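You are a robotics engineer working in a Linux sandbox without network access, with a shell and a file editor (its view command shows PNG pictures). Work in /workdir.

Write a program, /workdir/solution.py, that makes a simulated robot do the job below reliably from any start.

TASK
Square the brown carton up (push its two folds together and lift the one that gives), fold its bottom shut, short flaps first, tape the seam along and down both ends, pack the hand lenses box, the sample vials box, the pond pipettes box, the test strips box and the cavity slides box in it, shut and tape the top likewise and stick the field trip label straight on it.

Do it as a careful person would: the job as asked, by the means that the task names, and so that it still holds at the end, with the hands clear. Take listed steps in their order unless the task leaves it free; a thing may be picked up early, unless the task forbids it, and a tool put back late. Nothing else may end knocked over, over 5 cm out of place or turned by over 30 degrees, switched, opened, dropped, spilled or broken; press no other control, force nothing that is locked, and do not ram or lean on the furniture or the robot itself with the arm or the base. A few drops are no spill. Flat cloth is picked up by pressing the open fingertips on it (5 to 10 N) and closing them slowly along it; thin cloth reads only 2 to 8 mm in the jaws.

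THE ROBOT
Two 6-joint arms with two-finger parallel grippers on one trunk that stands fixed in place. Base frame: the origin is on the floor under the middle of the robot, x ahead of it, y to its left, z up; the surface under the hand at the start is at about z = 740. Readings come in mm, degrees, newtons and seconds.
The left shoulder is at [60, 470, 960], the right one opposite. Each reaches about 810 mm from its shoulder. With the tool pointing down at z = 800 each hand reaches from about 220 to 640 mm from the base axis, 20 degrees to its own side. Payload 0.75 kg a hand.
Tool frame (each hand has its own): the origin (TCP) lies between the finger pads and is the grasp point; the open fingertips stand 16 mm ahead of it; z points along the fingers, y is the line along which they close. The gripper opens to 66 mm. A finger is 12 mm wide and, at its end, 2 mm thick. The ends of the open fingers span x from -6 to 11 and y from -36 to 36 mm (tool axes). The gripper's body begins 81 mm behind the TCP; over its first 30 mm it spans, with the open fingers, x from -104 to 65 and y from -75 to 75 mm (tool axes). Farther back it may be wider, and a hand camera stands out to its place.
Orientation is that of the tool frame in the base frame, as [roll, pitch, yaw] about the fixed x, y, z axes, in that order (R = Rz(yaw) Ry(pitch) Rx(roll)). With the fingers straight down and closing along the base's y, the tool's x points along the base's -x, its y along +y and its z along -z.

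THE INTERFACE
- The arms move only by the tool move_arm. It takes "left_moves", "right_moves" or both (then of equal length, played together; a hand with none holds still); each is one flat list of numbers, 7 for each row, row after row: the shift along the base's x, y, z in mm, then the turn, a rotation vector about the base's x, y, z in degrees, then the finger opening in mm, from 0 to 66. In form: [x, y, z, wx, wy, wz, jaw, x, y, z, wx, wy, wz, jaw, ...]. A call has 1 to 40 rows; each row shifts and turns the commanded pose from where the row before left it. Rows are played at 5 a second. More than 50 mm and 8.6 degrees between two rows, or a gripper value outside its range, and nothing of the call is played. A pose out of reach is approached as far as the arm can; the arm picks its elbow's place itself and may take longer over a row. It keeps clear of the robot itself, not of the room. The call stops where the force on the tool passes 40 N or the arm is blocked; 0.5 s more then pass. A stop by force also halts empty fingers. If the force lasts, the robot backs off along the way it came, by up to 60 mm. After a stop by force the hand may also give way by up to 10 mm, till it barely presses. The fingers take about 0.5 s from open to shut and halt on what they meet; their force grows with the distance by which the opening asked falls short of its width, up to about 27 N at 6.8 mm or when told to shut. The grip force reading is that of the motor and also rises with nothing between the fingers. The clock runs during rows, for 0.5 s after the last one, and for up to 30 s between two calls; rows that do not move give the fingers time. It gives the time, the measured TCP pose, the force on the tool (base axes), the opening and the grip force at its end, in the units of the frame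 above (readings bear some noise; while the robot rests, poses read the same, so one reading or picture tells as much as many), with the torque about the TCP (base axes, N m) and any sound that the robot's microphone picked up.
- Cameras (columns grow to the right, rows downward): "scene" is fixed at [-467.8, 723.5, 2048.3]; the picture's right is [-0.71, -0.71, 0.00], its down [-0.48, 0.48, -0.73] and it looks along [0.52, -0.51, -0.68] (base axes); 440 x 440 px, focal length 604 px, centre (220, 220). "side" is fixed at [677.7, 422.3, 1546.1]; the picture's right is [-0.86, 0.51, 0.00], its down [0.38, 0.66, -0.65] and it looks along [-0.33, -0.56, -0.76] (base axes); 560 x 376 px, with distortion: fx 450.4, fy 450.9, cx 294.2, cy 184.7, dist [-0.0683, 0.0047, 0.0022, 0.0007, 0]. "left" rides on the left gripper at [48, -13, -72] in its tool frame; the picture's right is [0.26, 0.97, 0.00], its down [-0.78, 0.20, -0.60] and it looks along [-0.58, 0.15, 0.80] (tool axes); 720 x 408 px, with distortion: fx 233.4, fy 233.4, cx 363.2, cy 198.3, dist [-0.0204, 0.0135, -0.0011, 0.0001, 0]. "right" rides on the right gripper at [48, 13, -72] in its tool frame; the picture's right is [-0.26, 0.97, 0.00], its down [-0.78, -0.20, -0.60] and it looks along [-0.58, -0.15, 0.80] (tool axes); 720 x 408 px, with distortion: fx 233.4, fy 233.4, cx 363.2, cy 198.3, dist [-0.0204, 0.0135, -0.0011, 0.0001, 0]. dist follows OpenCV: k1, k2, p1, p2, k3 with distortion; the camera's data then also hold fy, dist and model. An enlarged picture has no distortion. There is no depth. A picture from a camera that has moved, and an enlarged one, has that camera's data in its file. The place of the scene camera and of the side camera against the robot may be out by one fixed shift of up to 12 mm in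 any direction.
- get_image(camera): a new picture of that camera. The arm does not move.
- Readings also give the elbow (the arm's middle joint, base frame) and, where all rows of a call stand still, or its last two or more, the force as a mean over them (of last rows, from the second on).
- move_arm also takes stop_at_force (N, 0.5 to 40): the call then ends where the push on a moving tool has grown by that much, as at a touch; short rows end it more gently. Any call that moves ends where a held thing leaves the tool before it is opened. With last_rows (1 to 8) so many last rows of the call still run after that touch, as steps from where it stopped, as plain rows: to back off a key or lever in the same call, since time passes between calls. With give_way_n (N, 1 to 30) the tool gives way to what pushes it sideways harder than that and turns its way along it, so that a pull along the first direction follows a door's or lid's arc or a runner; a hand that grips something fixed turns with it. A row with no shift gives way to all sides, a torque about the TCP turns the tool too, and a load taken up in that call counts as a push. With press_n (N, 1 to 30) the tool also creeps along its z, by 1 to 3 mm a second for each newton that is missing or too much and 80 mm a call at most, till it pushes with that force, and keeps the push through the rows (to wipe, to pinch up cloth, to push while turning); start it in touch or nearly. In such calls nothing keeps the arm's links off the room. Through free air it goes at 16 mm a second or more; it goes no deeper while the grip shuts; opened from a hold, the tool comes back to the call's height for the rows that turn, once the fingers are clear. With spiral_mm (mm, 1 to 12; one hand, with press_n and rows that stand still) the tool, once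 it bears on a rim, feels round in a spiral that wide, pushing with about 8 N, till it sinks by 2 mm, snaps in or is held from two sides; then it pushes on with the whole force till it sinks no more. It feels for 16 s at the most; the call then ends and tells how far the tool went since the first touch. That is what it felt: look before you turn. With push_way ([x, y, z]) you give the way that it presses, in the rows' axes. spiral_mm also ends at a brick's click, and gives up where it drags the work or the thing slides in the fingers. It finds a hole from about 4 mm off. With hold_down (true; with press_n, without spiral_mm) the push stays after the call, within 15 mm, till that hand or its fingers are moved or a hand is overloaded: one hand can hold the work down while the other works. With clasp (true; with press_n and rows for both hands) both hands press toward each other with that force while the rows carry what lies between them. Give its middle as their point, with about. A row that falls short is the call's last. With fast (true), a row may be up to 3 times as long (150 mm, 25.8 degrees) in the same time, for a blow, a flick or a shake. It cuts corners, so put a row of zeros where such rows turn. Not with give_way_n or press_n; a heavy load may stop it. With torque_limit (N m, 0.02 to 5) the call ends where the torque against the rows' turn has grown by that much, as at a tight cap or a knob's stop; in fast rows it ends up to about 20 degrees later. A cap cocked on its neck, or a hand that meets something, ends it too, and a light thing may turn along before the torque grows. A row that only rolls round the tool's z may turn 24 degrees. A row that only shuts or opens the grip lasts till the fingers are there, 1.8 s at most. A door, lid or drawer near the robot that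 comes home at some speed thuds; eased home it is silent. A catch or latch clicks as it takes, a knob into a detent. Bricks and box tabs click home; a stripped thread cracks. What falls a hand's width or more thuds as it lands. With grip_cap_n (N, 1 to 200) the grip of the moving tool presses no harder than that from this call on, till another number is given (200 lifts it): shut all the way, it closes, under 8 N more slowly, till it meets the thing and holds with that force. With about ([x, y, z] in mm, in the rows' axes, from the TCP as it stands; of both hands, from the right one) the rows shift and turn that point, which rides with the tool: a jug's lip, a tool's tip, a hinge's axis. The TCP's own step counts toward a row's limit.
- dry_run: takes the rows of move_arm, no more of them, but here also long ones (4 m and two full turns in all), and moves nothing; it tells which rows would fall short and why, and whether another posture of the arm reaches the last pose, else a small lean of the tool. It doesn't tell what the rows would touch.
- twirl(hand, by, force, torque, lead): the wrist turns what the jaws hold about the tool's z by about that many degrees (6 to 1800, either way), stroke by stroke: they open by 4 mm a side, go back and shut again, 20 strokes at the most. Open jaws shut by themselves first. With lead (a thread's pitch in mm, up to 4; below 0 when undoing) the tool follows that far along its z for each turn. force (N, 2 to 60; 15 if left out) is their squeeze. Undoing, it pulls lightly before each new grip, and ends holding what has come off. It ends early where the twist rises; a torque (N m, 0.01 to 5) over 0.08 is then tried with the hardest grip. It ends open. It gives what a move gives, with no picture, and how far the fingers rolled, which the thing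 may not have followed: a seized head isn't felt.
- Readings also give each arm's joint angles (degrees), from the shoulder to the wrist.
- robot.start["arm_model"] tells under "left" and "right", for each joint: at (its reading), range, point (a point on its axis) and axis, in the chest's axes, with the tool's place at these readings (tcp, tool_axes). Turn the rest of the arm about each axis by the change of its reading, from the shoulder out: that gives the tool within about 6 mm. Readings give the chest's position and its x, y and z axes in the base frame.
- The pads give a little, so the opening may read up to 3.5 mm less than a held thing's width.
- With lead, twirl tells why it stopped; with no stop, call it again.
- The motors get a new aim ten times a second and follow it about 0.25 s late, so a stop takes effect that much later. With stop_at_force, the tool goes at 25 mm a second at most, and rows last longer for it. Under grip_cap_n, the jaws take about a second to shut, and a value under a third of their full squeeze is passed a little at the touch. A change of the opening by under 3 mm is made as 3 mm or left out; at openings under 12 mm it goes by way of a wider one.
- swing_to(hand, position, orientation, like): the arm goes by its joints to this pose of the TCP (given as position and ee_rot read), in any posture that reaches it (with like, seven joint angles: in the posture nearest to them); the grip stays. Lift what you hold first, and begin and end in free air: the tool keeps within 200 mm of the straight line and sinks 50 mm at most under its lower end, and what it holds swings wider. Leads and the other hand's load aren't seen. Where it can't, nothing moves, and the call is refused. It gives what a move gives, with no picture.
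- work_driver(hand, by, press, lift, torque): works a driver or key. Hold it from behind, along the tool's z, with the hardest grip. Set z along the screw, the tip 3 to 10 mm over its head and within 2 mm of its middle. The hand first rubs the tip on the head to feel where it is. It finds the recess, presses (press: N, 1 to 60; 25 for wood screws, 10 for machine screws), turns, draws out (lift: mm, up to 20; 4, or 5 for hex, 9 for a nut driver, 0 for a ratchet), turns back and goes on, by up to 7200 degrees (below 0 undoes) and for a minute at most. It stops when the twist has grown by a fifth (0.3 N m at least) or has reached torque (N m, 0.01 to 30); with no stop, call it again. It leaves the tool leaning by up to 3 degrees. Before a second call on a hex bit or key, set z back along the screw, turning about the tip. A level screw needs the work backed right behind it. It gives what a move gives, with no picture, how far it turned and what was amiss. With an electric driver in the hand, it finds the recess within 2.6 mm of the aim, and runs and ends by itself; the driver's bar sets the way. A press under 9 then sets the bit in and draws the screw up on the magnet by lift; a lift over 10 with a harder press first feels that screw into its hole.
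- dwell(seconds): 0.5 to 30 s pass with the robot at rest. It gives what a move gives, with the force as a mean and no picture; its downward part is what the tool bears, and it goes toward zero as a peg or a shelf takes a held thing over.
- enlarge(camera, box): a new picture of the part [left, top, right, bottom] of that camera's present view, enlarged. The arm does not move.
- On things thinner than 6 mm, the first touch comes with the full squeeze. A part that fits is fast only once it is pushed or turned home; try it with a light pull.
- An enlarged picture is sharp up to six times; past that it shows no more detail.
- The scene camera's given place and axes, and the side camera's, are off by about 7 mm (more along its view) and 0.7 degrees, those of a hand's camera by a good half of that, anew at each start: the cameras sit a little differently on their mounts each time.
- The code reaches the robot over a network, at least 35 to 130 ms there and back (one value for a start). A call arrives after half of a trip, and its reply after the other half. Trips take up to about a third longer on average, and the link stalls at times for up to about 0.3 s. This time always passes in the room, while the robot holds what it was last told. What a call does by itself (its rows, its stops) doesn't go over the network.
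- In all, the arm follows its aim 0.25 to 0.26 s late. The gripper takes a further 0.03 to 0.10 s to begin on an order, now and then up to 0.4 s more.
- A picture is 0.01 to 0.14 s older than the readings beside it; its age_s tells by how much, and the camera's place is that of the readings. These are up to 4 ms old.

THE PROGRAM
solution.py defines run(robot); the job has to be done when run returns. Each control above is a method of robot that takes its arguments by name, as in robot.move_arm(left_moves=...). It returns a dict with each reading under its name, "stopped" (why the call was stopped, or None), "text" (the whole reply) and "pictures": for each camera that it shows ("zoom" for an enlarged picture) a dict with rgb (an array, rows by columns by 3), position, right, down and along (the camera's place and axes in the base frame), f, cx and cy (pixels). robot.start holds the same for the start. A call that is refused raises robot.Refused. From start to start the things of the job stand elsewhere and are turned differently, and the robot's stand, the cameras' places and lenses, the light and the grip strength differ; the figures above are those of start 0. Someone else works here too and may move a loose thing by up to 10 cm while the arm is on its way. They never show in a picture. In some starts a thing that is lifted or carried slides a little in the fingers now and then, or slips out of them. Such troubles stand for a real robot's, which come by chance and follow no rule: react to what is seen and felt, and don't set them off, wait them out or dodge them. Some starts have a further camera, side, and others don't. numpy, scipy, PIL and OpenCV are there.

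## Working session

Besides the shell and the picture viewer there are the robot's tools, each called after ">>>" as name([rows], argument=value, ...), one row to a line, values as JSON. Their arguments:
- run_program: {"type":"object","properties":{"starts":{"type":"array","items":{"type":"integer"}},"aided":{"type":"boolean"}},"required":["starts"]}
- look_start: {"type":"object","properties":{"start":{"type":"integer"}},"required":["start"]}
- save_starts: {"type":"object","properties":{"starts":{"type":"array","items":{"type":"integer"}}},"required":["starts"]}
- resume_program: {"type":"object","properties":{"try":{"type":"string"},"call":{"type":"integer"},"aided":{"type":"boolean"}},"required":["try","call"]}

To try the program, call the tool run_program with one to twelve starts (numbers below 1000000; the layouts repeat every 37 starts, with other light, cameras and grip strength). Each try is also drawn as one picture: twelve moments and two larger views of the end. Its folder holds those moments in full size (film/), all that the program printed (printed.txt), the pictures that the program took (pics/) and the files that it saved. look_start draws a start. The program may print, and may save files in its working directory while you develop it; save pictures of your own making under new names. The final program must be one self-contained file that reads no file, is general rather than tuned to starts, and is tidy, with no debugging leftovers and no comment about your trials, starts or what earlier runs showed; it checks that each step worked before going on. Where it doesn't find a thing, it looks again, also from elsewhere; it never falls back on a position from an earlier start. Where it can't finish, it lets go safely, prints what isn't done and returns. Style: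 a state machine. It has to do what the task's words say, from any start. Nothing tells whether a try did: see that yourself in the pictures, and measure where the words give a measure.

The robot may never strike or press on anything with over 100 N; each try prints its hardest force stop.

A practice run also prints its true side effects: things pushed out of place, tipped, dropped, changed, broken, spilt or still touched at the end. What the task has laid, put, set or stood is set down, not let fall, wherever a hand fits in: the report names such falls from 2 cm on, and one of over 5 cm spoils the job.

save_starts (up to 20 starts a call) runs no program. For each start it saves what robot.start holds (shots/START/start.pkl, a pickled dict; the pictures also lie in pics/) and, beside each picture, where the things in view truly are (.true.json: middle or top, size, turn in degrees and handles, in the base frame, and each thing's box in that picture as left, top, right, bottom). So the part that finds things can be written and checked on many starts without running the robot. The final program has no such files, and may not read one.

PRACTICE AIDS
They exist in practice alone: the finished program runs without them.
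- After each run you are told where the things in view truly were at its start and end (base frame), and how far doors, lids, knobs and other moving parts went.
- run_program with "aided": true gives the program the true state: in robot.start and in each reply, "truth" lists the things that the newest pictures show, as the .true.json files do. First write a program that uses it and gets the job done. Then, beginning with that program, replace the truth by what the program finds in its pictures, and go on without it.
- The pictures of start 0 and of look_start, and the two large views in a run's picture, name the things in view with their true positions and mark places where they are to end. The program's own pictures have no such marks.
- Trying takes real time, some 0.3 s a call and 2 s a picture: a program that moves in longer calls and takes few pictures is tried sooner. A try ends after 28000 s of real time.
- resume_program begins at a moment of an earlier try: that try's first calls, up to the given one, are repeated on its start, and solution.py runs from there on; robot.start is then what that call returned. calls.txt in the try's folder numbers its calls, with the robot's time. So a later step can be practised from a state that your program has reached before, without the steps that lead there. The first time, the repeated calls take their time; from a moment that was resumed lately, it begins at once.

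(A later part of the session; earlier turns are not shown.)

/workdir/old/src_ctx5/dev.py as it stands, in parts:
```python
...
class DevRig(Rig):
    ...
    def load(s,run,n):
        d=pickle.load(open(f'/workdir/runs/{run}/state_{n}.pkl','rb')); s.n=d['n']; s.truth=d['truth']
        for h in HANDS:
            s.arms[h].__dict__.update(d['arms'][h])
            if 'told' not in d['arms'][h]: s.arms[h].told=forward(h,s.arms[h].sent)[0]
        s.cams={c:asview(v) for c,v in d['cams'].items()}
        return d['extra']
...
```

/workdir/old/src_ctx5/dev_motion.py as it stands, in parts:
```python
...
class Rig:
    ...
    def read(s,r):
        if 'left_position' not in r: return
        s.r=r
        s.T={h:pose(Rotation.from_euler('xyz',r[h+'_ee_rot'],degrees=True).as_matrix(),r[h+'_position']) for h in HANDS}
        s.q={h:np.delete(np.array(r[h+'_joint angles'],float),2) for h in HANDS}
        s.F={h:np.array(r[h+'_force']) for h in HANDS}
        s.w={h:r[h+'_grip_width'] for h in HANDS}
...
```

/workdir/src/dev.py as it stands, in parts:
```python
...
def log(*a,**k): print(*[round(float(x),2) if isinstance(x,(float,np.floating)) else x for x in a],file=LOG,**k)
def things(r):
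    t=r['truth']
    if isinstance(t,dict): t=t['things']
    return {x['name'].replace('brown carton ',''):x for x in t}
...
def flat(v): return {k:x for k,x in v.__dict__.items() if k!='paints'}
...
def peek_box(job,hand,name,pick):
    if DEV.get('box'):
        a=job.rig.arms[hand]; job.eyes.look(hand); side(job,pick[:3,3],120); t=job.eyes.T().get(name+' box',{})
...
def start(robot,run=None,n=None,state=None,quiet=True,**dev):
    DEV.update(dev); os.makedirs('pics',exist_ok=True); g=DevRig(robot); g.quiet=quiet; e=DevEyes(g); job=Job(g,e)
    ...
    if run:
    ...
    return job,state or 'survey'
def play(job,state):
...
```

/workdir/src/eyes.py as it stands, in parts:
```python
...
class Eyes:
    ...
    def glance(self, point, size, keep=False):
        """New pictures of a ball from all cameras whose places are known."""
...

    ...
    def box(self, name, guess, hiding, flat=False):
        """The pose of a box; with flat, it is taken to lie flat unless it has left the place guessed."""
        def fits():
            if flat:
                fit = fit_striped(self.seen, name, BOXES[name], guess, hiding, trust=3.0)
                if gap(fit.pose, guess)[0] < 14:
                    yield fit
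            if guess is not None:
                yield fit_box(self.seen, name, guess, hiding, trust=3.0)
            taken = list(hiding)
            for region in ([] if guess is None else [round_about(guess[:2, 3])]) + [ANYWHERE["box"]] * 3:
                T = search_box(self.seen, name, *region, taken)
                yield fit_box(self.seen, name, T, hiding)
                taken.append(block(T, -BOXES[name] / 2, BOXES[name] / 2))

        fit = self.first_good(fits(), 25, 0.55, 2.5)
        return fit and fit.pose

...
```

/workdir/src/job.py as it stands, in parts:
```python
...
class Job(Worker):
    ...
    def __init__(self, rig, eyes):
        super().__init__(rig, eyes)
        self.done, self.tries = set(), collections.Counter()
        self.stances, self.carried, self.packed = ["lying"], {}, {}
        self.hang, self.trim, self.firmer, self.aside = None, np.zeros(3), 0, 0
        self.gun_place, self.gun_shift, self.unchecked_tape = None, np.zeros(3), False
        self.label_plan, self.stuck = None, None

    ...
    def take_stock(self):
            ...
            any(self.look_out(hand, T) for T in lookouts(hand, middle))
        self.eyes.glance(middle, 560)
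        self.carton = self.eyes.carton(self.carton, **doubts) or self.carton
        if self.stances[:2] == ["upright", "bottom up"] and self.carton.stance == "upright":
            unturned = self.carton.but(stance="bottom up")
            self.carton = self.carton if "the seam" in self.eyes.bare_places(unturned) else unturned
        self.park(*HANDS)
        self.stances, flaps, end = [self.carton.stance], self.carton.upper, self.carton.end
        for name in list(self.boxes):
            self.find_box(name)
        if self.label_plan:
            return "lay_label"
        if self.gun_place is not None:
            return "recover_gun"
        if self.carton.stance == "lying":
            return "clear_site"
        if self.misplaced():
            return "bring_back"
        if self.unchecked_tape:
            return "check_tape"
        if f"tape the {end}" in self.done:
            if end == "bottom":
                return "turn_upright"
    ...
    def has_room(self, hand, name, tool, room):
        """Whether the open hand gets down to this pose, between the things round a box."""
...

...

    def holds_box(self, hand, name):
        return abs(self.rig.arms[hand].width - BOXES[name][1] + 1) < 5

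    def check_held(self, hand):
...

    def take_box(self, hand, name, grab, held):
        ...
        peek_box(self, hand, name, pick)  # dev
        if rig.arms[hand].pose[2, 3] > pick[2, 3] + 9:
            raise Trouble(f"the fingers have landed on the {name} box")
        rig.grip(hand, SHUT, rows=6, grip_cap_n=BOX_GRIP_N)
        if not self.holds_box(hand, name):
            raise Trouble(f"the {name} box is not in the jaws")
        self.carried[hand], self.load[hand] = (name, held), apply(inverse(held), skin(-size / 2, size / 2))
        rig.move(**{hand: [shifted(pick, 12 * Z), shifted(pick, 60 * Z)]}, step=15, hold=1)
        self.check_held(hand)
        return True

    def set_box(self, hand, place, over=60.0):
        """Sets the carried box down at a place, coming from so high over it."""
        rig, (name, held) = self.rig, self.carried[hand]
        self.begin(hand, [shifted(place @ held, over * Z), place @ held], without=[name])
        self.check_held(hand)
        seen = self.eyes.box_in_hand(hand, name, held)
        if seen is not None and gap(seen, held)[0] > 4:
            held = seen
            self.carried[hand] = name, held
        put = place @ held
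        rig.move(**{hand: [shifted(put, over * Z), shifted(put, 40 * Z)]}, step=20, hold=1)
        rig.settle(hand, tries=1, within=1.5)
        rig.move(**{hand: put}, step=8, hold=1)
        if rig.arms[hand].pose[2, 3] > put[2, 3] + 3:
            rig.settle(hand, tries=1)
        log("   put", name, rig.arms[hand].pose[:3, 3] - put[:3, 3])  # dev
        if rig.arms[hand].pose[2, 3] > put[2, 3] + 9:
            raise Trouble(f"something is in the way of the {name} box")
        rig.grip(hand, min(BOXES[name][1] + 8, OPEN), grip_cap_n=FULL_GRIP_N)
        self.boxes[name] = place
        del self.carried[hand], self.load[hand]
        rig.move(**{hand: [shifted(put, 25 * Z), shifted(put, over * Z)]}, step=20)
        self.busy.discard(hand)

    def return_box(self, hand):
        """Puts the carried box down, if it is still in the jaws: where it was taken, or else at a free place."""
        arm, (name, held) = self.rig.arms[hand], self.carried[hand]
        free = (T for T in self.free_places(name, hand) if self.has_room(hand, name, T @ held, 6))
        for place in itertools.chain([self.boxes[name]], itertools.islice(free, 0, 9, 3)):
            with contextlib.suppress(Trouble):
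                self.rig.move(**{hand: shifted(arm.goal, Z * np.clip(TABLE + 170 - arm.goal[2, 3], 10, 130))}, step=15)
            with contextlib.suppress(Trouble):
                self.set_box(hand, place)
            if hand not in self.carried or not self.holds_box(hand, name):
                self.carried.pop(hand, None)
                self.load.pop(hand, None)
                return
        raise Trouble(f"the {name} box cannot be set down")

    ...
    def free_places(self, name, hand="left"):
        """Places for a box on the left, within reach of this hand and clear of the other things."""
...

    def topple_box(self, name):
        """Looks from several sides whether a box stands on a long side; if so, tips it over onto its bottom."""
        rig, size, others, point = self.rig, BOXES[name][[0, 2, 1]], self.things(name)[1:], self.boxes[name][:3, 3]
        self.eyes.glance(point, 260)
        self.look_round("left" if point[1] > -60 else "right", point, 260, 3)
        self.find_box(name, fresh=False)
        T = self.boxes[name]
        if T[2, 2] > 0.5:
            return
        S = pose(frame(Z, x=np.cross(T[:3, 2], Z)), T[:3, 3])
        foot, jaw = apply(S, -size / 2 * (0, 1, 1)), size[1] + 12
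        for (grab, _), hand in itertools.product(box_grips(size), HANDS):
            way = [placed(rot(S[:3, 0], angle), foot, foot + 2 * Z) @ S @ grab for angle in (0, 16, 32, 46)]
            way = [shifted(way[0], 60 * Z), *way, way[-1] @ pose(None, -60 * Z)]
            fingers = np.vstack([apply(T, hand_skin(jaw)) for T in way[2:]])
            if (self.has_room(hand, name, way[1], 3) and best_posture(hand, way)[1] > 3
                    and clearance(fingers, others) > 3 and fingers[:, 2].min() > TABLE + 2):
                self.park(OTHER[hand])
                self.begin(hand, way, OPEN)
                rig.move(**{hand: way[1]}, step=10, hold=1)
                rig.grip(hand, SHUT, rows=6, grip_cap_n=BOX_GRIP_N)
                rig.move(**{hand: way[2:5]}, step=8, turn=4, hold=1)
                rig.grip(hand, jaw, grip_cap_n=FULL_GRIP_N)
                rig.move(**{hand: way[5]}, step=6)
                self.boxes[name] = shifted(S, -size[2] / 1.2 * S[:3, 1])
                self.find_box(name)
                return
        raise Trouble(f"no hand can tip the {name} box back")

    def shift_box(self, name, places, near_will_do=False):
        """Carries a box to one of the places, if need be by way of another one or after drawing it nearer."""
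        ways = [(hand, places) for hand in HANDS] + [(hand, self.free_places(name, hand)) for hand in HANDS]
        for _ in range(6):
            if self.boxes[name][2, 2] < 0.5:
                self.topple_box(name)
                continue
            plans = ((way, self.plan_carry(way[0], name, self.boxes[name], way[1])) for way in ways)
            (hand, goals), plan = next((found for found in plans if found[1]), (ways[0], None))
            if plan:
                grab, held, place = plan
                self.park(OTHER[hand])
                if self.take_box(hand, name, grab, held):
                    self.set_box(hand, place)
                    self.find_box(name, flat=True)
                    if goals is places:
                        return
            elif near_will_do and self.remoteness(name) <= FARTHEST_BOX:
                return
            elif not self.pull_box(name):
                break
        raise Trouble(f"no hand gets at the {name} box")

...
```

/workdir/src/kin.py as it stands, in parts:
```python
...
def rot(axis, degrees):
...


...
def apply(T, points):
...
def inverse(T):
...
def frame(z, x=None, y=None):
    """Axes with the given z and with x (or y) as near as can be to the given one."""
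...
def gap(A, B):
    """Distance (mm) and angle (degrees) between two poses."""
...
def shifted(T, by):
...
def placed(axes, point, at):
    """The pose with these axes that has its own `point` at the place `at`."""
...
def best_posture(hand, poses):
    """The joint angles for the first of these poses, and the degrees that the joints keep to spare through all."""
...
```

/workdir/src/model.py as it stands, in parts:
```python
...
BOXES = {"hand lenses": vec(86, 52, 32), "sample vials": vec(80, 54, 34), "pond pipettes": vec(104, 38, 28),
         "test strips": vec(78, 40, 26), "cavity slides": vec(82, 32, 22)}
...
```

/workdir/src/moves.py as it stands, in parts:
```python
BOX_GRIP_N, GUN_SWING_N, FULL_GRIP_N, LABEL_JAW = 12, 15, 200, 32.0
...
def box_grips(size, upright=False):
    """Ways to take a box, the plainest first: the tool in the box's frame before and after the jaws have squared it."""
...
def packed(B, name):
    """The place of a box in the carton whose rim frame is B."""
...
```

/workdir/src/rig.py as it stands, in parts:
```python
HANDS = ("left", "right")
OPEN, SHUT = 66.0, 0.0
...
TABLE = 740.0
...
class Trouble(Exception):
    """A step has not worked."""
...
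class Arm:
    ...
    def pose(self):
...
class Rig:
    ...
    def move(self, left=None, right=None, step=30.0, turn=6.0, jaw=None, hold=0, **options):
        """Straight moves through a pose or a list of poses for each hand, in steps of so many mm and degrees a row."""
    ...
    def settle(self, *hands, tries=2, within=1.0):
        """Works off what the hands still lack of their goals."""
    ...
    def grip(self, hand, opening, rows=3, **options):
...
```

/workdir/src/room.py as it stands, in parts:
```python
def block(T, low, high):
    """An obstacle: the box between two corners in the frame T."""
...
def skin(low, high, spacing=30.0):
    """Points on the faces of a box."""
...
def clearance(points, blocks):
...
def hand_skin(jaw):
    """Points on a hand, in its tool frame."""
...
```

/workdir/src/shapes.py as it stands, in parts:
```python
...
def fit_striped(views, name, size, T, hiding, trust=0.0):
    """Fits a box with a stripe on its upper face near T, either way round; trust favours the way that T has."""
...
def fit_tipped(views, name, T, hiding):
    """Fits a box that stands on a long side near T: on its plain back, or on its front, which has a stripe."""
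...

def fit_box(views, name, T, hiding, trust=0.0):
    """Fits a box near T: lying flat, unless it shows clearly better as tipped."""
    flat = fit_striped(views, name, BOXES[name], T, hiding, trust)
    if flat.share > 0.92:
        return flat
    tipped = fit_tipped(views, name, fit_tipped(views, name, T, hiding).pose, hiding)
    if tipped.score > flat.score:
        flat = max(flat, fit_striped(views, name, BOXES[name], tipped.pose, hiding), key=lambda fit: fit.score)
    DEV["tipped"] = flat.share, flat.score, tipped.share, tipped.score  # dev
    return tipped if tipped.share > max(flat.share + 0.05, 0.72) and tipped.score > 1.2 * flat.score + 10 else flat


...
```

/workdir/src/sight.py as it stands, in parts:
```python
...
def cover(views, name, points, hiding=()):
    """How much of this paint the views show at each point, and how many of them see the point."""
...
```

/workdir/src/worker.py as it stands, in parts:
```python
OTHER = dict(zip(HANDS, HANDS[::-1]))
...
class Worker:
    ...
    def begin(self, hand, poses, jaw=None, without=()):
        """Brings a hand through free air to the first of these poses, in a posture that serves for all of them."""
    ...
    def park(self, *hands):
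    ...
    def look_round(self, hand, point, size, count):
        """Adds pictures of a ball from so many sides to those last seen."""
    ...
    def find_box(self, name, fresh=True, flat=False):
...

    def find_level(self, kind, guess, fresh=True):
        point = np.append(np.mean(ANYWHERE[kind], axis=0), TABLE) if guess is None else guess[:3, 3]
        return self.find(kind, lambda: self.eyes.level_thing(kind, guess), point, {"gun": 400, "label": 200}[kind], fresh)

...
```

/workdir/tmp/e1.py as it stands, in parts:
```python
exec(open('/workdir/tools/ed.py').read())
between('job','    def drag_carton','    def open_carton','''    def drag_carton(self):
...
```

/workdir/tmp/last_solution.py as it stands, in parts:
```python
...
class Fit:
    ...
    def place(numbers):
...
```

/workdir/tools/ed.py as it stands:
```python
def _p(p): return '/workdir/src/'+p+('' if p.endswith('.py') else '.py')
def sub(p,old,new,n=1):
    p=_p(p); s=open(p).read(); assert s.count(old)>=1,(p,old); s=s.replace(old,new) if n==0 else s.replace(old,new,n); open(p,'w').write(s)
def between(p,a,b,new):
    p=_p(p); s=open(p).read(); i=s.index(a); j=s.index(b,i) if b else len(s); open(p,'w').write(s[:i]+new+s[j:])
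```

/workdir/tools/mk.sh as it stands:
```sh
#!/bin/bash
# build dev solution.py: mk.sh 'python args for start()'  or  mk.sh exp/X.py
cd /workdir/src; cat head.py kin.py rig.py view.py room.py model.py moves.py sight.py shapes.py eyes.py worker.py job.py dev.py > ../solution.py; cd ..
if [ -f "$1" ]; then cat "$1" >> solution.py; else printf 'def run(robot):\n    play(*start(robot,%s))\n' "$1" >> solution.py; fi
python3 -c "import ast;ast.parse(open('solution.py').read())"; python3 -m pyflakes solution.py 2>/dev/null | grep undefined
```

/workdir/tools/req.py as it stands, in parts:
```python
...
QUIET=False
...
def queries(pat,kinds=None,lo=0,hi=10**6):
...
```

```bash
cd /workdir && cp -r src old/src_ctx19b && python3 - <<'E'
exec(open('tools/ed.py').read())
between('job','    def holds_box(self, hand, name):','    def set_box(self, hand, place, over=60.0):','''    def is_empty(self, hand):
        return self.rig.arms[hand].width < 12

    def has_across(self, hand, name, held):
        """Whether the jaws stand as wide as the box is in this grip."""
        return abs(self.rig.arms[hand].width - np.abs(held[:3, 1]) @ BOXES[name] + 1) < 5

    def straddle(self, hand, name, aim):
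        """Lowers the open fingers round a box, a little to either side if one lands on it; gives the pose reached."""
        rig = self.rig
        for aside in (0, 5, -5):
            pick = aim @ pose(None, aside * Y)
            rig.move(**{hand: [shifted(rig.arms[hand].goal, 20 * Z)] * bool(aside) + [shifted(pick, 22 * Z)]}, step=20)
            rig.settle(hand, tries=1, within=2.0)
            rig.move(**{hand: pick}, step=10, hold=1)
            if rig.arms[hand].pose[2, 3] < pick[2, 3] + 6:
                rig.settle(hand, tries=1, within=3.0)
            log("   pick", name, rig.arms[hand].pose[:3, 3] - pick[:3, 3])  # dev
            peek_box(self, hand, name, pick)  # dev
            if rig.arms[hand].pose[2, 3] < pick[2, 3] + 3:
                return pick
        raise Trouble(f"the fingers land on the {name} box")

    def take_box(self, hand, name, grab, held):
        """Picks a box up; gives False if a last look shows that it needs another grip."""
        rig, size, before = self.rig, BOXES[name], self.boxes[name]
        self.begin(hand, [shifted(before @ grab, 60 * Z), before @ grab], OPEN)
        self.busy.add(hand)
        if before[2, 2] > 0.5:
            self.find_box(name, flat=True)
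        distance, turn = gap(before, self.boxes[name])
        if distance > 14 or turn > 10:
            self.busy.discard(hand)
            self.tries["take_box", name] += 1
            if self.tries["take_box", name] % 3 == 0:
                raise Trouble(f"the {name} box is not where it was")
            return False
        self.touched = name
        pick = self.straddle(hand, name, self.boxes[name] @ grab)
        rig.grip(hand, SHUT, rows=6, grip_cap_n=BOX_GRIP_N)
        if not self.has_across(hand, name, held):
            raise Trouble(f"the {name} box is not in the jaws")
        self.carried[hand], self.load[hand] = (name, held), apply(inverse(held), skin(-size / 2, size / 2))
        rig.move(**{hand: [shifted(pick, 12 * Z), shifted(pick, 60 * Z)]}, step=15, hold=1)
        if not self.has_across(hand, name, held):
            raise Trouble(f"the {name} box does not sit in the jaws")
        return True

''')
sub('job','''        self.check_held(hand)
        seen = ''','''        if self.is_empty(hand):
            raise Trouble(f"the {name} box has left the jaws")
        seen = ''')
sub('job','if hand not in self.carried or not self.holds_box(hand, name):','if hand not in self.carried or self.is_empty(hand):')
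between('job','    def topple_box(self, name):','    def shift_box(self, name, places, near_will_do=False):','''    def plan_topple(self, name):
        """A hand and a grip for a box that stands on a long side, and a way to tip it over, there or at a free place."""
        T, size, others = self.boxes[name], BOXES[name][[0, 2, 1]], self.things(name)[1:]
        S = pose(frame(Z, x=np.cross(T[:3, 2], Z)), T[:3, 3])
        grips = ((hand, grab, held) for (grab, held), hand in itertools.product(box_grips(size), HANDS)
                 if self.has_room(hand, name, S @ grab, 3))
        places = [S] + [shifted(P, Z * (S[2, 3] - P[2, 3])) for P in self.free_places(name)]
        for P, (hand, grab, held) in itertools.product(places, itertools.islice(grips, 24)):
            foot, fallen = apply(P, -size / 2 * (0, 1, 1)), shifted(P, -size[2] / 1.2 * P[:3, 1])
            way = [placed(rot(P[:3, 0], angle), foot, foot + 2 * Z) @ P @ held for angle in (0, 16, 32, 46)]
            way = [shifted(way[0], 60 * Z), *way, way[-1] @ pose(None, -60 * Z)]
            fingers = np.vstack([apply(W, hand_skin(size[1] + 12)) for W in way])
            if (best_posture(hand, way)[1] > 3 and clearance(fingers, others) > 5 and fingers[:, 2].min() > TABLE + 2
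                    and clearance(apply(fallen, skin(-size / 2, size / 2)), others) > 10 and fallen[0, 3] > self.edge + 35):
                return hand, inverse(T) @ S @ grab, inverse(T) @ S @ held, way, fallen
        raise Trouble(f"no hand can tip the {name} box back")

    def topple_box(self, name):
        """Makes sure that a box stands on a long side; if so, tips it over onto its bottom."""
        rig = self.rig
        self.inspect_box(name)
        if self.boxes[name][2, 2] > 0.5:
            return
        hand, grab, held, way, fallen = self.plan_topple(name)
        self.park(OTHER[hand])
        self.take_box(hand, name, grab, held)
        self.begin(hand, way, without=[name])
        rig.move(**{hand: way[1]}, step=10, hold=1)
        rig.move(**{hand: way[2:5]}, step=8, turn=4, hold=1)
        rig.grip(hand, BOXES[name][2] + 12, grip_cap_n=FULL_GRIP_N)
        self.boxes[name] = fallen
        del self.carried[hand], self.load[hand]
        rig.move(**{hand: way[5]}, step=6)
        self.busy.discard(hand)
        self.find_box(name)

''')
sub('job','''        for name in list(self.boxes):
            self.find_box(name)
        if self.label_plan:''','''        for name in list(self.boxes):
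            self.find_box(name)
        if self.touched in self.boxes:
            self.inspect_box(self.touched)
            self.park(*HANDS)
        self.touched = None
        if self.label_plan:''')
sub('job','''self.stances, self.carried, self.packed = ["lying"], {}, {}''','''self.stances, self.carried, self.packed, self.touched = ["lying"], {}, {}, None''')
sub('worker','''    def find_level(self, kind''','''    def inspect_box(self, name):
        """Looks at a box from several sides, which tells for sure whether it lies flat."""
        point = self.boxes[name][:3, 3]
        self.eyes.glance(point, 260)
        self.look_round("left" if point[1] > -60 else "right", point, 260, 3)
        self.find_box(name, fresh=False)

    def find_level(self, kind''')
E
grep -n "holds_box\|check_held\|self.packed" src/*.py tools/fake.py | cut -c1-140; sed -n '/^def peek_box/,/^def /p' src/dev.py | head -8 | cut -c1-260
cat > exp/side.py <<'E'
def run(robot):
    job,state=start(robot,run='162_start7407',n=67,quiet=True,halt=4,stop='drag_carton')
    job.touched='pond pipettes'
    play(job,state)
E
tools/mk.sh exp/side.py
```

```text
src/job.py:16:        self.stances, self.carried, self.packed, self.touched = ["lying"], {}, {}, None
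src/job.py:661:        self.packed[name] = self.boxes.pop(name)
def peek_box(job,hand,name,pick):
    if DEV.get('box'):
        a=job.rig.arms[hand]; job.eyes.look(hand); side(job,pick[:3,3],120); t=job.eyes.T().get(name+' box',{})
        log('   BOX',job.rig.n,'w',a.width,'e',a.pose[:3,3]-pick[:3,3],'F',a.force,'q',a.joints,*(['in tool',apply(inverse(a.pose),t['centre']),t['yaw'],t['tilt']] if t else []))
def peek_label(job,hand):
```

>>> resume_program(try="162_start7407", call=67, aided=true)

```text
start 7407: the program ran to its end; ended at 303 s after 173 calls; force stops 0; side effects: none; picture: runs/164_start7407/film.png
truly, at the start (base frame, mm): brown carton middle [408.0, -100.0, 743.0], turned -104.0 degrees; hand lenses box middle [546.0, 43.0, 756.0], turned -86.0 degrees; brown carton inside top [370.0, -91.0, 815.0], turned -104.0 degrees; sample vials box middle [409.0, 133.0, 757.0], turned -12.0 degrees; pond pipettes box middle [219.0, 67.0, 755.0], turned -99.0 degrees; test strips box middle [285.0, 196.0, 753.0], turned 101.0 degrees; cavity slides box middle [420.0, 255.0, 751.0], turned -62.0 degrees; field trip label middle [632.0, 59.0, 815.0], turned -104.0 degrees; brown carton front bottom flap middle [329.0, -81.0, 743.0], turned to 0.0 degrees (shut 90.0, open 0.0); brown carton back bottom flap middle [296.0, -217.0, 752.0], turned to 0.0 degrees (shut 90.0, open 0.0); brown carton left bottom flap middle [342.0, -48.0, 750.0], turned to 0.0 degrees (shut 90.0, open 0.0); brown carton right bottom flap middle [291.0, -252.0, 746.0], turned to -0.0 degrees (shut 90.0, open 0.0); brown carton left wall middle [417.0, -66.0, 750.0], turned to 2.0 degrees (shut 90.0, open 0.0); brown carton back wall middle [375.0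, -236.0, 752.0], turned to 178.0 degrees (shut 90.0, open 0.0); brown carton right wall middle [366.0, -270.0, 746.0], turned to 2.0 degrees (shut 90.0, open 0.0); brown carton left top flap middle [492.0, -85.0, 750.0], turned to 0.0 degrees (shut 90.0, open 0.0)
truly, at the end (base frame, mm): brown carton middle [408.0, -100.0, 743.0], turned -104.0 degrees; hand lenses box middle [279.0, 349.0, 756.0], turned 151.0 degrees; brown carton inside top [370.0, -91.0, 815.0], turned -104.0 degrees; sample vials box middle [520.0, 306.0, 757.0], turned 160.0 degrees; pond pipettes box middle [297.0, 212.0, 759.0], turned 132.0 degrees; test strips box middle [518.0, 188.0, 753.0], turned 148.0 degrees; cavity slides box middle [420.0, 255.0, 751.0], turned -62.0 degrees; field trip label middle [632.0, 59.0, 815.0], turned -104.0 degrees; red tape gun middle [404.0, -526.0, 769.0], turned 22.0 degrees; brown carton right wall middle [366.0, -270.0, 746.0], turned to 2.0 degrees (shut 90.0, open 0.0); brown carton right bottom flap middle [291.0, -252.0, 746.0], turned to -0.0 degrees (shut 90.0, open 0.0); brown carton right top flap middle [442.0, -289.0, 746.0], turned to -0.0 degrees (shut 90.0, open 0.0); brown carton back wall middle [375.0, -236.0, 752.0], turned to 178.0 degrees (shut 90.0, open 0.0); brown carton back bottom flap middle [296.0, -217.0, 752.0], turned to 0.0 degrees (shut 90.0, open 0.0); brown carton back top flap middle [454.0, -256.0, 752.0], turned to 0.0 degrees (shut 90.0, open 0.0)
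truly, parts that move: brown carton front bottom flap turns from 90 (shut) to 0 (open) degrees: 0 at the start, 0 to 0 on the way, 0 at the end; brown carton back bottom flap turns from 90 (shut) to 0 (open) degrees: 0 at the start, 0 to 0 on the way, 0 at the end; brown carton left bottom flap turns from 90 (shut) to 0 (open) degrees: 0 at the start, 0 to 0 on the way, 0 at the end; brown carton right bottom flap turns from 90 (shut) to 0 (open) degrees: -0 at the start, -0 to -0 on the way, -0 at the end; brown carton left wall turns from 90 (shut) to 0 (open) degrees: 2 at the start, 2 to 2 on the way, 2 at the end; brown carton back wall turns from 90 (shut) to 0 (open) degrees: 178 at the start, 178 to 178 on the way, 178 at the end; brown carton right wall turns from 90 (shut) to 0 (open) degrees: 2 at the start, 2 to 2 on the way, 2 at the end; brown carton left top flap turns from 90 (shut) to 0 (open) degrees: 0 at the start, 0 to 0 on the way, 0 at the end
clear_site: the pond pipettes box does not sit in the jaws
```

```bash
cd /workdir && grep -v "^   C \|PEEK\|^   hand len\|^   sample\|^   test\|^   cavity" runs/164_start7407/log.txt | cut -c1-170 | head -40
```

```text
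== take_stock 67 t0
   pond pipette #92 scsi 36 0.92 d1.4 [ 211.6   63.6  754.  -113. ] | err [ 2.9 -1.1 -6.   1.7] tilt 91
   pond pipette #112 LscsiLscsi 223 0.85 d0.6 [ 211.2   63.6  754.  -113.3] | err [ 2.5 -1.1 -6.   1.4] tilt 91
== clear_site 113 t140
   pond pipette #117 Lscsi 86 0.85 d1.0 [ 204.8   68.3  754.  -114.9] | err [-3.9  3.6 -6.  -0.1] tilt 91
   pick pond pipettes [ 0.4 -1.  -0.9]
!! TROUBLE clear_site 122 the pond pipettes box does not sit in the jaws
== take_stock 123 t0
   held #126 L 18 0.37 d10.0 NONE | true [-7.6  1.   4. ] 92
129 t164 l p[211.   78.5 787.2] e[ 0.9 -1.2 21.4] F[-3.  7. 13.] w27.2  left hand out of reach, approached as far as the arm can=row 4 (row 4: the arm would meet the robo
130 t165 l p[211.6  78.3 786.5] e[ 1.5 -1.4 20.7] F[-3.  8. 15.] w27.2  left hand out of reach, approached as far as the arm can=row 1 (row 1: the arm would meet the robo
   held #133 L 10 0.19 d10.0 NONE | true [-11.7  -2.   17. ] 90
   put pond pipettes [-0.8  1.  -6.6]
   pond pipette #160 scsi 76 0.93 d1.4 [299.1 219.2 754.  132.9] | err [ 4.1  5.  -5.   0.6] tilt 90
   pond pipette #181 LscsiLscsi 567 0.95 d0.4 [295.5 213.2 759.  132.2] | err [ 0.6 -1.   0.  -0.1] tilt 90
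== clear_site 182 t214
   pick sample vials [ 0.3  1.  -0.7]
   held #192 L 76 0.97 d1.3 [-4.2 -0.6  2.2  0.   0.   0. ] | true [-4.2 -0.9 -0.2] 1
   put sample vials [-0.3 -0.3  1.5]
   red tape gun #204 Rscsi 271 0.95 d0.9 [ 405.9 -483.5  769.    21.9] | err [-0.6 -0.2  0.  -0.4] 
   red tape gun #214 Rscsi 202 0.91 d0.9 [ 405.8 -523.7  769.    22.3] | err [ 0.1 -0.4  0.   0.1] 
   pick hand lenses [-1.   0.5 -0.7]
   held #231 L 49 0.84 d1.4 [-0.3 -1.   6.5  0.   0.   0. ] | true [-0.5 -1.4  5.2] 1
   put hand lenses [-1.8  1.1 -0.2]
== drag_carton 240 t303
```

```bash
cd /workdir && cat tools/req.py | cut -c1-240; sed -n '/^def stripe_shows/,/^def fit_striped/p;/^def box_looks/,/^def /p' src/shapes.py; sed -n '/^def lookouts/,/^def /p' src/moves.py | head -12; ls runs/164_start7407 | head -20
```

```text
# replay saved vision queries: req.py 'RUNGLOB' KINDS [a-b]   (import for queries())
import sys; exec(open('/workdir/tools/lib.py').read())
def log(*a,**k):
    if not QUIET: print(*[round(float(x),2) if isinstance(x,(float,np.floating)) else x for x in a])
QUIET=False
class Stub: pass
def queries(pat,kinds=None,lo=0,hi=10**6):
    for run in sorted(glob.glob('/workdir/runs/'+pat)):
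        st=sorted(glob.glob(run+'/state_*.pkl'),key=lambda f:int(f.split('_')[-1][:-4]))
        if not st: continue
        d=pickle.load(open(st[-1],'rb')); cache={}
        if 'eyes' not in d: continue
        def view(n):
            if n not in cache:
                if len(cache)>40: cache.clear()
                v=asview(pickle.load(open(f'{run}/pics/v{n:04d}.pkl','rb'))); cache[n]=v
                if v.hand: v.correct(d['arms'][v.hand]['offsets'],d['arms'][v.hand]['mount']); v.cast=d['eyes']['casts'].get(v.hand,v.cast)
            return cache[n]
        for f in sorted(glob.glob(run+'/pics/q*.pkl'),key=lambda f:[int(x) for x in os.path.basename(f)[1:-4].split('_')]):
            n=int(os.path.basename(f)[1:5]); kind,a,ns,T=pickle.load(open(f,'rb'))
            if (kinds and kind not in kinds) or not lo<=n<=hi: continue
            e=DevEyes.__new__(DevEyes); e.rig=Stub(); e.rig.n=n; e.rig.truth=e.rig.fresh=T; e.seen=[view(k) for k in ns]; e.casts,e.fixes=d['eyes']['casts'],d['eyes']['fixes']
            e.q=lambda kind,*a,e=e:f'#{e.rig.n} '+''.join(v.cam[:2] if not v.hand else v.cam[0].upper() for v in e.seen[-6:])+f' {e.last.hits} {e.last.share:.2f} d{e.last.doubts[:3].max():.1f}'
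            e.glance=lambda *a,**k:None; e.look=lambda *a,e=e,**k:e.seen[0]; arm=Stub(); e.rig.right=arm; e.rig.arms={h:arm for h in HANDS}; arm.pose=a[-1] if len(a) else None
            yield os.path.basename(run),n,kind,a,e
def redo(kind,a,e):
    if kind=='carton': return e.carton(ascarton(a[0]),**a[1])
    if kind=='box': return e.box(*a)
    if kind in('gun','label'): return e.level_thing(kind,*a)
    if kind=='hang': return e.gun_in_hand(*a[:2])
    if kind=='held': return e.box_in_hand(*a[:3])
    if kind=='lheld': return e.label_in_hand(*a[:2])
    if kind=='lat': return e.label_at(*a)
    if kind=='tape': e.last=Stub(); e.q=lambda *a:''; return e.bare_places(ascarton(a[0]))
if __name__=='__main__' and sys.argv[0].endswith('req.py'):
    r=[int(x) for x in sys.argv[3].split('-')] if len(sys.argv)>3 else [0,10**6]; last=None
    for run,n,kind,a,e in queries(sys.argv[1],sys.argv[2].split(','),r[0],r[-1]):
        if run!=last: print('##',run); last=run
        redo(kind,a,e)
def box_looks(size):
    """The coloured part of a box and its white stripe."""
    half = size / 2
    return [block(HERE, -half * (1, 0.56, 1), half)], [block(HERE, -half, half * (1, -0.56, 1))]


def panel_blocks(carton):
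def stripe_shows(views, name, size, T, hiding):
    """How well the pictures bear out the white stripe on the top of a box at T, and the coloured sides under it."""
    half, along = size / 2, np.linspace(-0.9, 0.9, 9)
    stripe = [(x, -0.78, 1) for x in along]
    sides = [(x, y, 0.7) for x in along for y in (-1, 1)] + [(x, -0.8, z) for x in (-1, 1) for z in (0, 0.3, 0.6)]
    hiding, score = [block(T, 0.5 - half, half - 0.5), *hiding], 0.0
    for colour, points, shown, missing in ((name, stripe, -1, 0), ("stripe", stripe, 1, -1), (name, sides, 0, -0.5)):
        share, weight = cover(views, colour, apply(T, half * points), hiding)
        score += weight @ (shown * share + missing * (1 - share))
    return score


def fit_striped(views, name, size, T, hiding, trust=0.0):
def lookouts(hand, point):
    """Poses from which a hand's camera has a point in sight beside the fingers."""
    for turn, dip, far in ((0, 60, 260), (30, 80, 260), (-30, 45, 300), (0, 40, 380)):
        yield placed(aimed(bearing(hand, point) + turn, dip), (-40, 0, far), point)


def facing_end_wall(hand, B):
calls.txt
film
film.png
log.txt
pics
printed.txt
solution.py
state_113.pkl
state_123.pkl
state_182.pkl
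state_240.pkl
```

```bash
cd /workdir && cat > tmp/tipstat.py <<'E'
import sys; part=int(sys.argv[1]); sys.argv=['x']
exec(open('/workdir/tools/req.py').read()); QUIET=True
rows=[]
for pat in (['15[789]_*','160_*'],['162_*','164_*'])[part]:
  for run,n,kind,a,e in queries(pat,['box']):
    name,guess,hiding=a[:3]; t=e.T().get(name+' box')
    if guess is None or not t: continue
    if np.linalg.norm(guess[:2,3]-t['centre'][:2])>20: guess=pose(rot(Z,t['yaw']),t['centre'])
    f=fit_striped(e.seen,name,BOXES[name],guess,hiding,3.0)
    if t['tilt']<45 and f.share>.92 and n%4: continue
    p=fit_tipped(e.seen,name,fit_tipped(e.seen,name,guess,hiding).pose,hiding)
    if p.score>f.score: f=max(f,fit_striped(e.seen,name,BOXES[name],p.pose,hiding),key=lambda fit:fit.score)
    half=BOXES[name]/2; pts=apply(f.pose,half*[(x,-.78,1) for x in np.linspace(-.9,.9,9)]); h=[block(f.pose,.5-half,half-.5),*hiding]
    s,w=cover(e.seen,name,pts,h); s2,w2=cover(e.seen,'stripe',pts,h)
    rows.append((run,n,name,t['tilt'],sum(v.hand is not None for v in e.seen),f.hits,f.share,f.score,p.share,p.score,w@s/max(w.sum(),1e-6),w2@s2/max(w2.sum(),1e-6),w.sum()))
pickle.dump(rows,open(f'/workdir/tmp/tipstat{part}.pkl','wb'))
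E
(python3 tmp/tipstat.py 0 & python3 tmp/tipstat.py 1; wait) 2>&1 | tail -5; python3 - <<'E'
import pickle
R=sum([pickle.load(open(f'/workdir/tmp/tipstat{k}.pkl','rb')) for k in (0,1)],[])
def sh(r): print(r[0][:3],r[0][-4:],r[1],r[2][:4],'tilt',r[3],'hv',r[4],'hits %d flat %.2f %.0f tip %.2f %.0f col %.2f white %.2f w %.0f'%r[5:])
print(len(R))
for r in R:
    if r[3]>45: sh(r)
print()
for r in sorted([r for r in R if r[3]<45],key=lambda r:-(r[10]-r[11]))[:10]: sh(r)
print()
for r in sorted([r for r in R if r[3]<45],key=lambda r:-(r[9]-r[7]))[:10]: sh(r)
E
```

```text
257
158 7414 132 cavi tilt 180 hv 1 hits 63 flat 0.88 45 tip 0.81 24 col 0.00 white 0.00 w 16
158 7414 135 cavi tilt 180 hv 0 hits 62 flat 0.94 54 tip 0.77 14 col 0.00 white 0.00 w 14
158 7414 139 cavi tilt 180 hv 1 hits 68 flat 0.81 36 tip 0.66 -1 col 0.96 white 0.00 w 15
159 7419 97 cavi tilt 90 hv 1 hits 43 flat 0.86 29 tip 1.00 52 col 0.00 white 0.00 w 9
159 7419 113 cavi tilt 90 hv 4 hits 143 flat 0.80 73 tip 0.96 169 col 0.00 white 0.00 w 36
159 7419 209 pond tilt 90 hv 1 hits 89 flat 0.67 3 tip 1.00 140 col 0.50 white 0.01 w 18
159 7419 225 pond tilt 90 hv 4 hits 347 flat 0.69 41 tip 0.97 490 col 0.51 white 0.00 w 72
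160 7426 69 samp tilt 90 hv 0 hits 33 flat 0.85 21 tip 1.00 78 col 1.00 white 0.00 w 9
160 7426 461 samp tilt 90 hv 8 hits 386 flat 0.62 -86 tip 0.98 632 col 0.29 white 0.00 w 97
162 7407 92 pond tilt 91 hv 0 hits 36 flat 0.95 32 tip 1.00 41 col 0.78 white 0.00 w 1
162 7407 102 pond tilt 91 hv 1 hits 41 flat 0.64 -5 tip 0.95 57 col 0.89 white 0.00 w 4
162 7407 133 pond tilt 91 hv 0 hits 31 flat 0.94 27 tip 1.00 41 col 0.53 white 0.09 w 2
162 7407 143 pond tilt 91 hv 1 hits 72 flat 0.86 48 tip 0.99 85 col 0.15 white 0.01 w 7
164 7407 92 pond tilt 91 hv 0 hits 36 flat 0.92 30 tip 1.00 41 col 0.41 white 0.08 w 2
164 7407 112 pond tilt 91 hv 3 hits 223 flat 0.85 147 tip 0.87 193 col 0.20 white 0.10 w 26
164 7407 117 pond tilt 91 hv 1 hits 86 flat 0.85 56 tip 0.98 101 col 0.00 white 0.00 w 4
164 7407 160 pond tilt 90 hv 0 hits 76 flat 0.93 64 tip 1.00 89 col 0.00 white 0.02 w 13
164 7407 181 pond tilt 90 hv 4 hits 433 flat 0.85 275 tip 0.95 513 col 0.10 white 0.01 w 81

158 7419 136 test tilt 0 hv 1 hits 24 flat 0.20 -168 tip 0.26 -122 col 0.69 white 0.32 w 18
159 7414 160 test tilt 0 hv 1 hits 119 flat 0.86 81 tip 0.63 -16 col 0.00 white 0.00 w 25
162 7407 172 pond tilt 0 hv 0 hits 0 flat 0.00 0 tip 0.00 0 col 0.00 white 0.00 w 0
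159 7414 139 test tilt 0 hv 1 hits 85 flat 0.53 -67 tip 0.50 -87 col 0.00 white 0.00 w 26
162 7407 182 cavi tilt 0 hv 1 hits 43 flat 0.77 17 tip 0.52 -24 col 0.48 white 0.50 w 18
158 7414 42 cavi tilt 0 hv 1 hits 14 flat 0.19 -106 tip 0.19 -111 col 0.00 white 0.04 w 14
157 7419 134 cavi tilt 0 hv 1 hits 50 flat 0.83 30 tip 0.75 14 col 0.00 white 0.13 w 9
162 7410 523 test tilt 0 hv 1 hits 92 flat 0.87 64 tip 0.64 -9 col 0.17 white 0.45 w 18
162 7410 110 test tilt 0 hv 1 hits 88 flat 0.88 64 tip 0.65 -5 col 0.20 white 0.49 w 18
162 7410 92 samp tilt 0 hv 1 hits 138 flat 0.90 106 tip 0.73 34 col 0.02 white 0.42 w 18

158 7419 136 test tilt 0 hv 1 hits 24 flat 0.20 -168 tip 0.26 -122 col 0.69 white 0.32 w 18
158 7419 83 cavi tilt 0 hv 1 hits 58 flat 0.69 6 tip 0.81 37 col 0.00 white 0.98 w 9
159 7419 83 cavi tilt 0 hv 1 hits 58 flat 0.72 12 tip 0.82 40 col 0.00 white 0.96 w 9
160 7419 57 cavi tilt 0 hv 1 hits 50 flat 0.68 4 tip 0.81 30 col 0.00 white 1.00 w 9
157 7419 126 cavi tilt 0 hv 1 hits 55 flat 0.66 -1 tip 0.74 20 col 0.00 white 0.97 w 9
159 7419 131 cavi tilt 0 hv 1 hits 50 flat 0.79 24 tip 0.90 42 col 0.00 white 0.98 w 9
160 7419 243 cavi tilt 0 hv 1 hits 55 flat 0.64 -7 tip 0.71 11 col 0.00 white 1.00 w 9
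160 7419 647 cavi tilt 0 hv 1 hits 59 flat 0.71 11 tip 0.76 25 col 0.01 white 0.92 w 10
157 7419 80 hand tilt 0 hv 1 hits 48 flat 0.63 -8 tip 0.66 -2 col 0.08 white 0.63 w 18
160 7419 306 cavi tilt 0 hv 1 hits 54 flat 0.66 -2 tip 0.68 4 col 0.00 white 1.00 w 9
```

```bash
cd /workdir && python3 - <<'E'
exec(open('tools/ed.py').read())
sub('shapes','''def fit_box(views, name, T, hiding, trust=0.0):
    """Fits a box near T: lying flat, unless it shows clearly better as tipped."""''','''def fit_box(views, name, T, hiding, trust=0.0, proof=0.72):
    """Fits a box near T: lying flat, unless it shows clearly better as tipped, with this share of its edges as proof."""''')
sub('shapes','''    if flat.share > 0.92:
        return flat''','''    if flat.share > 0.95:
        return flat''')
sub('shapes','tipped.share > max(flat.share + 0.05, 0.72)','tipped.share > max(flat.share, proof)')
sub('eyes','''        """The pose of a box; with flat, it is taken to lie flat unless it has left the place guessed."""
        def fits():
            if flat:
                fit = fit_striped(self.seen, name, BOXES[name], guess, hiding, trust=3.0)
                if gap(fit.pose, guess)[0] < 14:
                    yield fit
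            if guess is not None:
                yield fit_box(self.seen, name, guess, hiding, trust=3.0)''','''        """The pose of a box; with flat, it is expected to lie flat."""
        def fits():
            if guess is not None:
                yield fit_box(self.seen, name, guess, hiding, trust=3.0, proof=0.94 if flat else 0.72)''')
sub('job','''        free = (T for T in self.free_places(name, hand) if self.has_room(hand, name, T @ held, 6))
        for place in itertools.chain([self.boxes[name]], itertools.islice(free, 0, 9, 3)):''','''        places = (T for T in [self.boxes[name]] + self.free_places(name, hand) if self.has_room(hand, name, T @ held, 3))
        for place in itertools.chain(itertools.islice(places, 0, 12, 3), [self.boxes[name]]):''')
sub('job','self.stances, self.carried, self.packed, self.touched = ["lying"], {}, {}, None','self.stances, self.carried, self.touched = ["lying"], {}, None')
sub('job','        self.packed[name] = self.boxes.pop(name)\n','        del self.boxes[name]\n')
E
grep -n "\.packed" src/*.py tools/*.py | cut -c1-120; tools/mk.sh "run='162_start7407',n=38,halt=4,stop='drag_carton'"
```

```text
src/dev.py:101:        log('   PEEK',job.rig.n,' '.join(f"{ab(k)}={v['now']:.0f}" for k,v in sorted(T.items()) if 'now' 
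```

>>> resume_program(try="162_start7407", call=38, aided=true)

```text
start 7407: the program ran to its end; ended at 205 s after 103 calls; force stops 0; side effects: none; picture: runs/165_start7407/film.png
truly, at the start (base frame, mm): brown carton middle [408.0, -100.0, 743.0], turned -104.0 degrees; hand lenses box middle [546.0, 43.0, 756.0], turned -86.0 degrees; brown carton inside top [370.0, -91.0, 815.0], turned -104.0 degrees; sample vials box middle [409.0, 133.0, 757.0], turned -12.0 degrees; pond pipettes box middle [219.0, 67.0, 755.0], turned -99.0 degrees; test strips box middle [285.0, 196.0, 753.0], turned 101.0 degrees; cavity slides box middle [420.0, 255.0, 751.0], turned -62.0 degrees; field trip label middle [632.0, 59.0, 815.0], turned -104.0 degrees; brown carton front bottom flap middle [329.0, -81.0, 743.0], turned to 0.0 degrees (shut 90.0, open 0.0); brown carton back bottom flap middle [296.0, -217.0, 752.0], turned to 0.0 degrees (shut 90.0, open 0.0); brown carton left bottom flap middle [342.0, -48.0, 750.0], turned to 0.0 degrees (shut 90.0, open 0.0); brown carton right bottom flap middle [291.0, -252.0, 746.0], turned to -0.0 degrees (shut 90.0, open 0.0); brown carton left wall middle [417.0, -66.0, 750.0], turned to 2.0 degrees (shut 90.0, open 0.0); brown carton back wall middle [375.0, -236.0, 752.0], turned to 178.0 degrees (shut 90.0, open 0.0); brown carton right wall middle [366.0, -270.0, 746.0], turned to 2.0 degrees (shut 90.0, open 0.0); brown carton left top flap middle [492.0, -85.0, 750.0], turned to 0.0 degrees (shut 90.0, open 0.0)
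truly, at the end (base frame, mm): brown carton middle [408.0, -100.0, 743.0], turned -104.0 degrees; hand lenses box middle [519.0, 306.0, 756.0], turned 160.0 degrees; brown carton inside top [370.0, -91.0, 815.0], turned -104.0 degrees; sample vials box middle [279.0, 231.0, 757.0], turned 132.0 degrees; pond pipettes box middle [312.0, 354.0, 754.0], turned 155.0 degrees; test strips box middle [516.0, 188.0, 753.0], turned 148.0 degrees; cavity slides box middle [420.0, 255.0, 751.0], turned -62.0 degrees; field trip label middle [632.0, 59.0, 815.0], turned -104.0 degrees; red tape gun middle [405.0, -529.0, 769.0], turned 22.0 degrees; brown carton right wall middle [366.0, -270.0, 746.0], turned to 2.0 degrees (shut 90.0, open 0.0); brown carton right bottom flap middle [291.0, -252.0, 746.0], turned to -0.0 degrees (shut 90.0, open 0.0); brown carton right top flap middle [442.0, -289.0, 746.0], turned to -0.0 degrees (shut 90.0, open 0.0); brown carton back wall middle [375.0, -236.0, 752.0], turned to 178.0 degrees (shut 90.0, open 0.0); brown carton back bottom flap middle [296.0, -217.0, 752.0], turned to 0.0 degrees (shut 90.0, open 0.0); brown carton back top flap middle [454.0, -256.0, 752.0], turned to 0.0 degrees (shut 90.0, open 0.0)
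truly, parts that move: brown carton front bottom flap turns from 90 (shut) to 0 (open) degrees: 0 at the start, 0 to 0 on the way, 0 at the end; brown carton back bottom flap turns from 90 (shut) to 0 (open) degrees: 0 at the start, 0 to 0 on the way, 0 at the end; brown carton left bottom flap turns from 90 (shut) to 0 (open) degrees: 0 at the start, 0 to 0 on the way, 0 at the end; brown carton right bottom flap turns from 90 (shut) to 0 (open) degrees: -0 at the start, -0 to -0 on the way, -0 at the end; brown carton left wall turns from 90 (shut) to 0 (open) degrees: 2 at the start, 2 to 2 on the way, 2 at the end; brown carton back wall turns from 90 (shut) to 0 (open) degrees: 178 at the start, 178 to 178 on the way, 178 at the end; brown carton right wall turns from 90 (shut) to 0 (open) degrees: 2 at the start, 2 to 2 on the way, 2 at the end; brown carton left top flap turns from 90 (shut) to 0 (open) degrees: 0 at the start, 0 to 0 on the way, 0 at the end
```

```bash
cd /workdir && grep "pond\|TROUB\|reach" runs/165_start7407/log.txt | cut -c1-170 | head -20; tools/mk.sh exp/side.py
```

```text
   pond pipette #62 Lscsi 106 0.93 d0.8 [217.5  67.8 754.  -98.8] | err [-0.3 -1.  -1.  -0.1] tilt 1
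   pick pond pipettes [-0.2 -3.1  7.1]
   pick pond pipettes [-1.6  1.3 -1.4]
   put pond pipettes [0.3 0.6 0.2]
   pond pipette #79 Lscsi 178 0.96 d0.8 [309.1 356.  754.  155.4] | err [-0.2 -0.2  0.   0.1] 
```

>>> resume_program(try="162_start7407", call=67, aided=true)

```text
start 7407: the program ran to its end; ended at 356 s after 215 calls; force stops 0; side effects: none; picture: runs/166_start7407/film.png
truly, at the start (base frame, mm): brown carton middle [408.0, -100.0, 743.0], turned -104.0 degrees; hand lenses box middle [546.0, 43.0, 756.0], turned -86.0 degrees; brown carton inside top [370.0, -91.0, 815.0], turned -104.0 degrees; sample vials box middle [409.0, 133.0, 757.0], turned -12.0 degrees; pond pipettes box middle [219.0, 67.0, 755.0], turned -99.0 degrees; test strips box middle [285.0, 196.0, 753.0], turned 101.0 degrees; cavity slides box middle [420.0, 255.0, 751.0], turned -62.0 degrees; field trip label middle [632.0, 59.0, 815.0], turned -104.0 degrees; brown carton front bottom flap middle [329.0, -81.0, 743.0], turned to 0.0 degrees (shut 90.0, open 0.0); brown carton back bottom flap middle [296.0, -217.0, 752.0], turned to 0.0 degrees (shut 90.0, open 0.0); brown carton left bottom flap middle [342.0, -48.0, 750.0], turned to 0.0 degrees (shut 90.0, open 0.0); brown carton right bottom flap middle [291.0, -252.0, 746.0], turned to -0.0 degrees (shut 90.0, open 0.0); brown carton left wall middle [417.0, -66.0, 750.0], turned to 2.0 degrees (shut 90.0, open 0.0); brown carton back wall middle [375.0, -236.0, 752.0], turned to 178.0 degrees (shut 90.0, open 0.0); brown carton right wall middle [366.0, -270.0, 746.0], turned to 2.0 degrees (shut 90.0, open 0.0); brown carton left top flap middle [492.0, -85.0, 750.0], turned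 to 0.0 degrees (shut 90.0, open 0.0)
truly, at the end (base frame, mm): brown carton middle [408.0, -100.0, 743.0], turned -104.0 degrees; hand lenses box middle [278.0, 349.0, 756.0], turned 150.0 degrees; brown carton inside top [370.0, -91.0, 815.0], turned -104.0 degrees; sample vials box middle [519.0, 306.0, 757.0], turned 160.0 degrees; pond pipettes box middle [278.0, 229.0, 754.0], turned 132.0 degrees; test strips box middle [518.0, 188.0, 753.0], turned 148.0 degrees; cavity slides box middle [420.0, 255.0, 751.0], turned -62.0 degrees; field trip label middle [632.0, 59.0, 815.0], turned -104.0 degrees; red tape gun middle [405.0, -527.0, 769.0], turned 22.0 degrees; brown carton right wall middle [366.0, -270.0, 746.0], turned to 2.0 degrees (shut 90.0, open 0.0); brown carton right bottom flap middle [291.0, -252.0, 746.0], turned to -0.0 degrees (shut 90.0, open 0.0); brown carton right top flap middle [442.0, -289.0, 746.0], turned to -0.0 degrees (shut 90.0, open 0.0); brown carton back wall middle [375.0, -236.0, 752.0], turned to 178.0 degrees (shut 90.0, open 0.0); brown carton back bottom flap middle [296.0, -217.0, 752.0], turned to 0.0 degrees (shut 90.0, open 0.0); brown carton back top flap middle [454.0, -256.0, 752.0], turned to 0.0 degrees (shut 90.0, open 0.0)
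truly, parts that move: brown carton front bottom flap turns from 90 (shut) to 0 (open) degrees: 0 at the start, 0 to 0 on the way, 0 at the end; brown carton back bottom flap turns from 90 (shut) to 0 (open) degrees: 0 at the start, 0 to 0 on the way, 0 at the end; brown carton left bottom flap turns from 90 (shut) to 0 (open) degrees: 0 at the start, 0 to 0 on the way, 0 at the end; brown carton right bottom flap turns from 90 (shut) to 0 (open) degrees: -0 at the start, -0 to -0 on the way, -0 at the end; brown carton left wall turns from 90 (shut) to 0 (open) degrees: 2 at the start, 2 to 2 on the way, 2 at the end; brown carton back wall turns from 90 (shut) to 0 (open) degrees: 178 at the start, 178 to 178 on the way, 178 at the end; brown carton right wall turns from 90 (shut) to 0 (open) degrees: 2 at the start, 2 to 2 on the way, 2 at the end; brown carton left top flap turns from 90 (shut) to 0 (open) degrees: 0 at the start, 0 to 0 on the way, 0 at the end
clear_site: the pond pipettes box is not in the jaws
```

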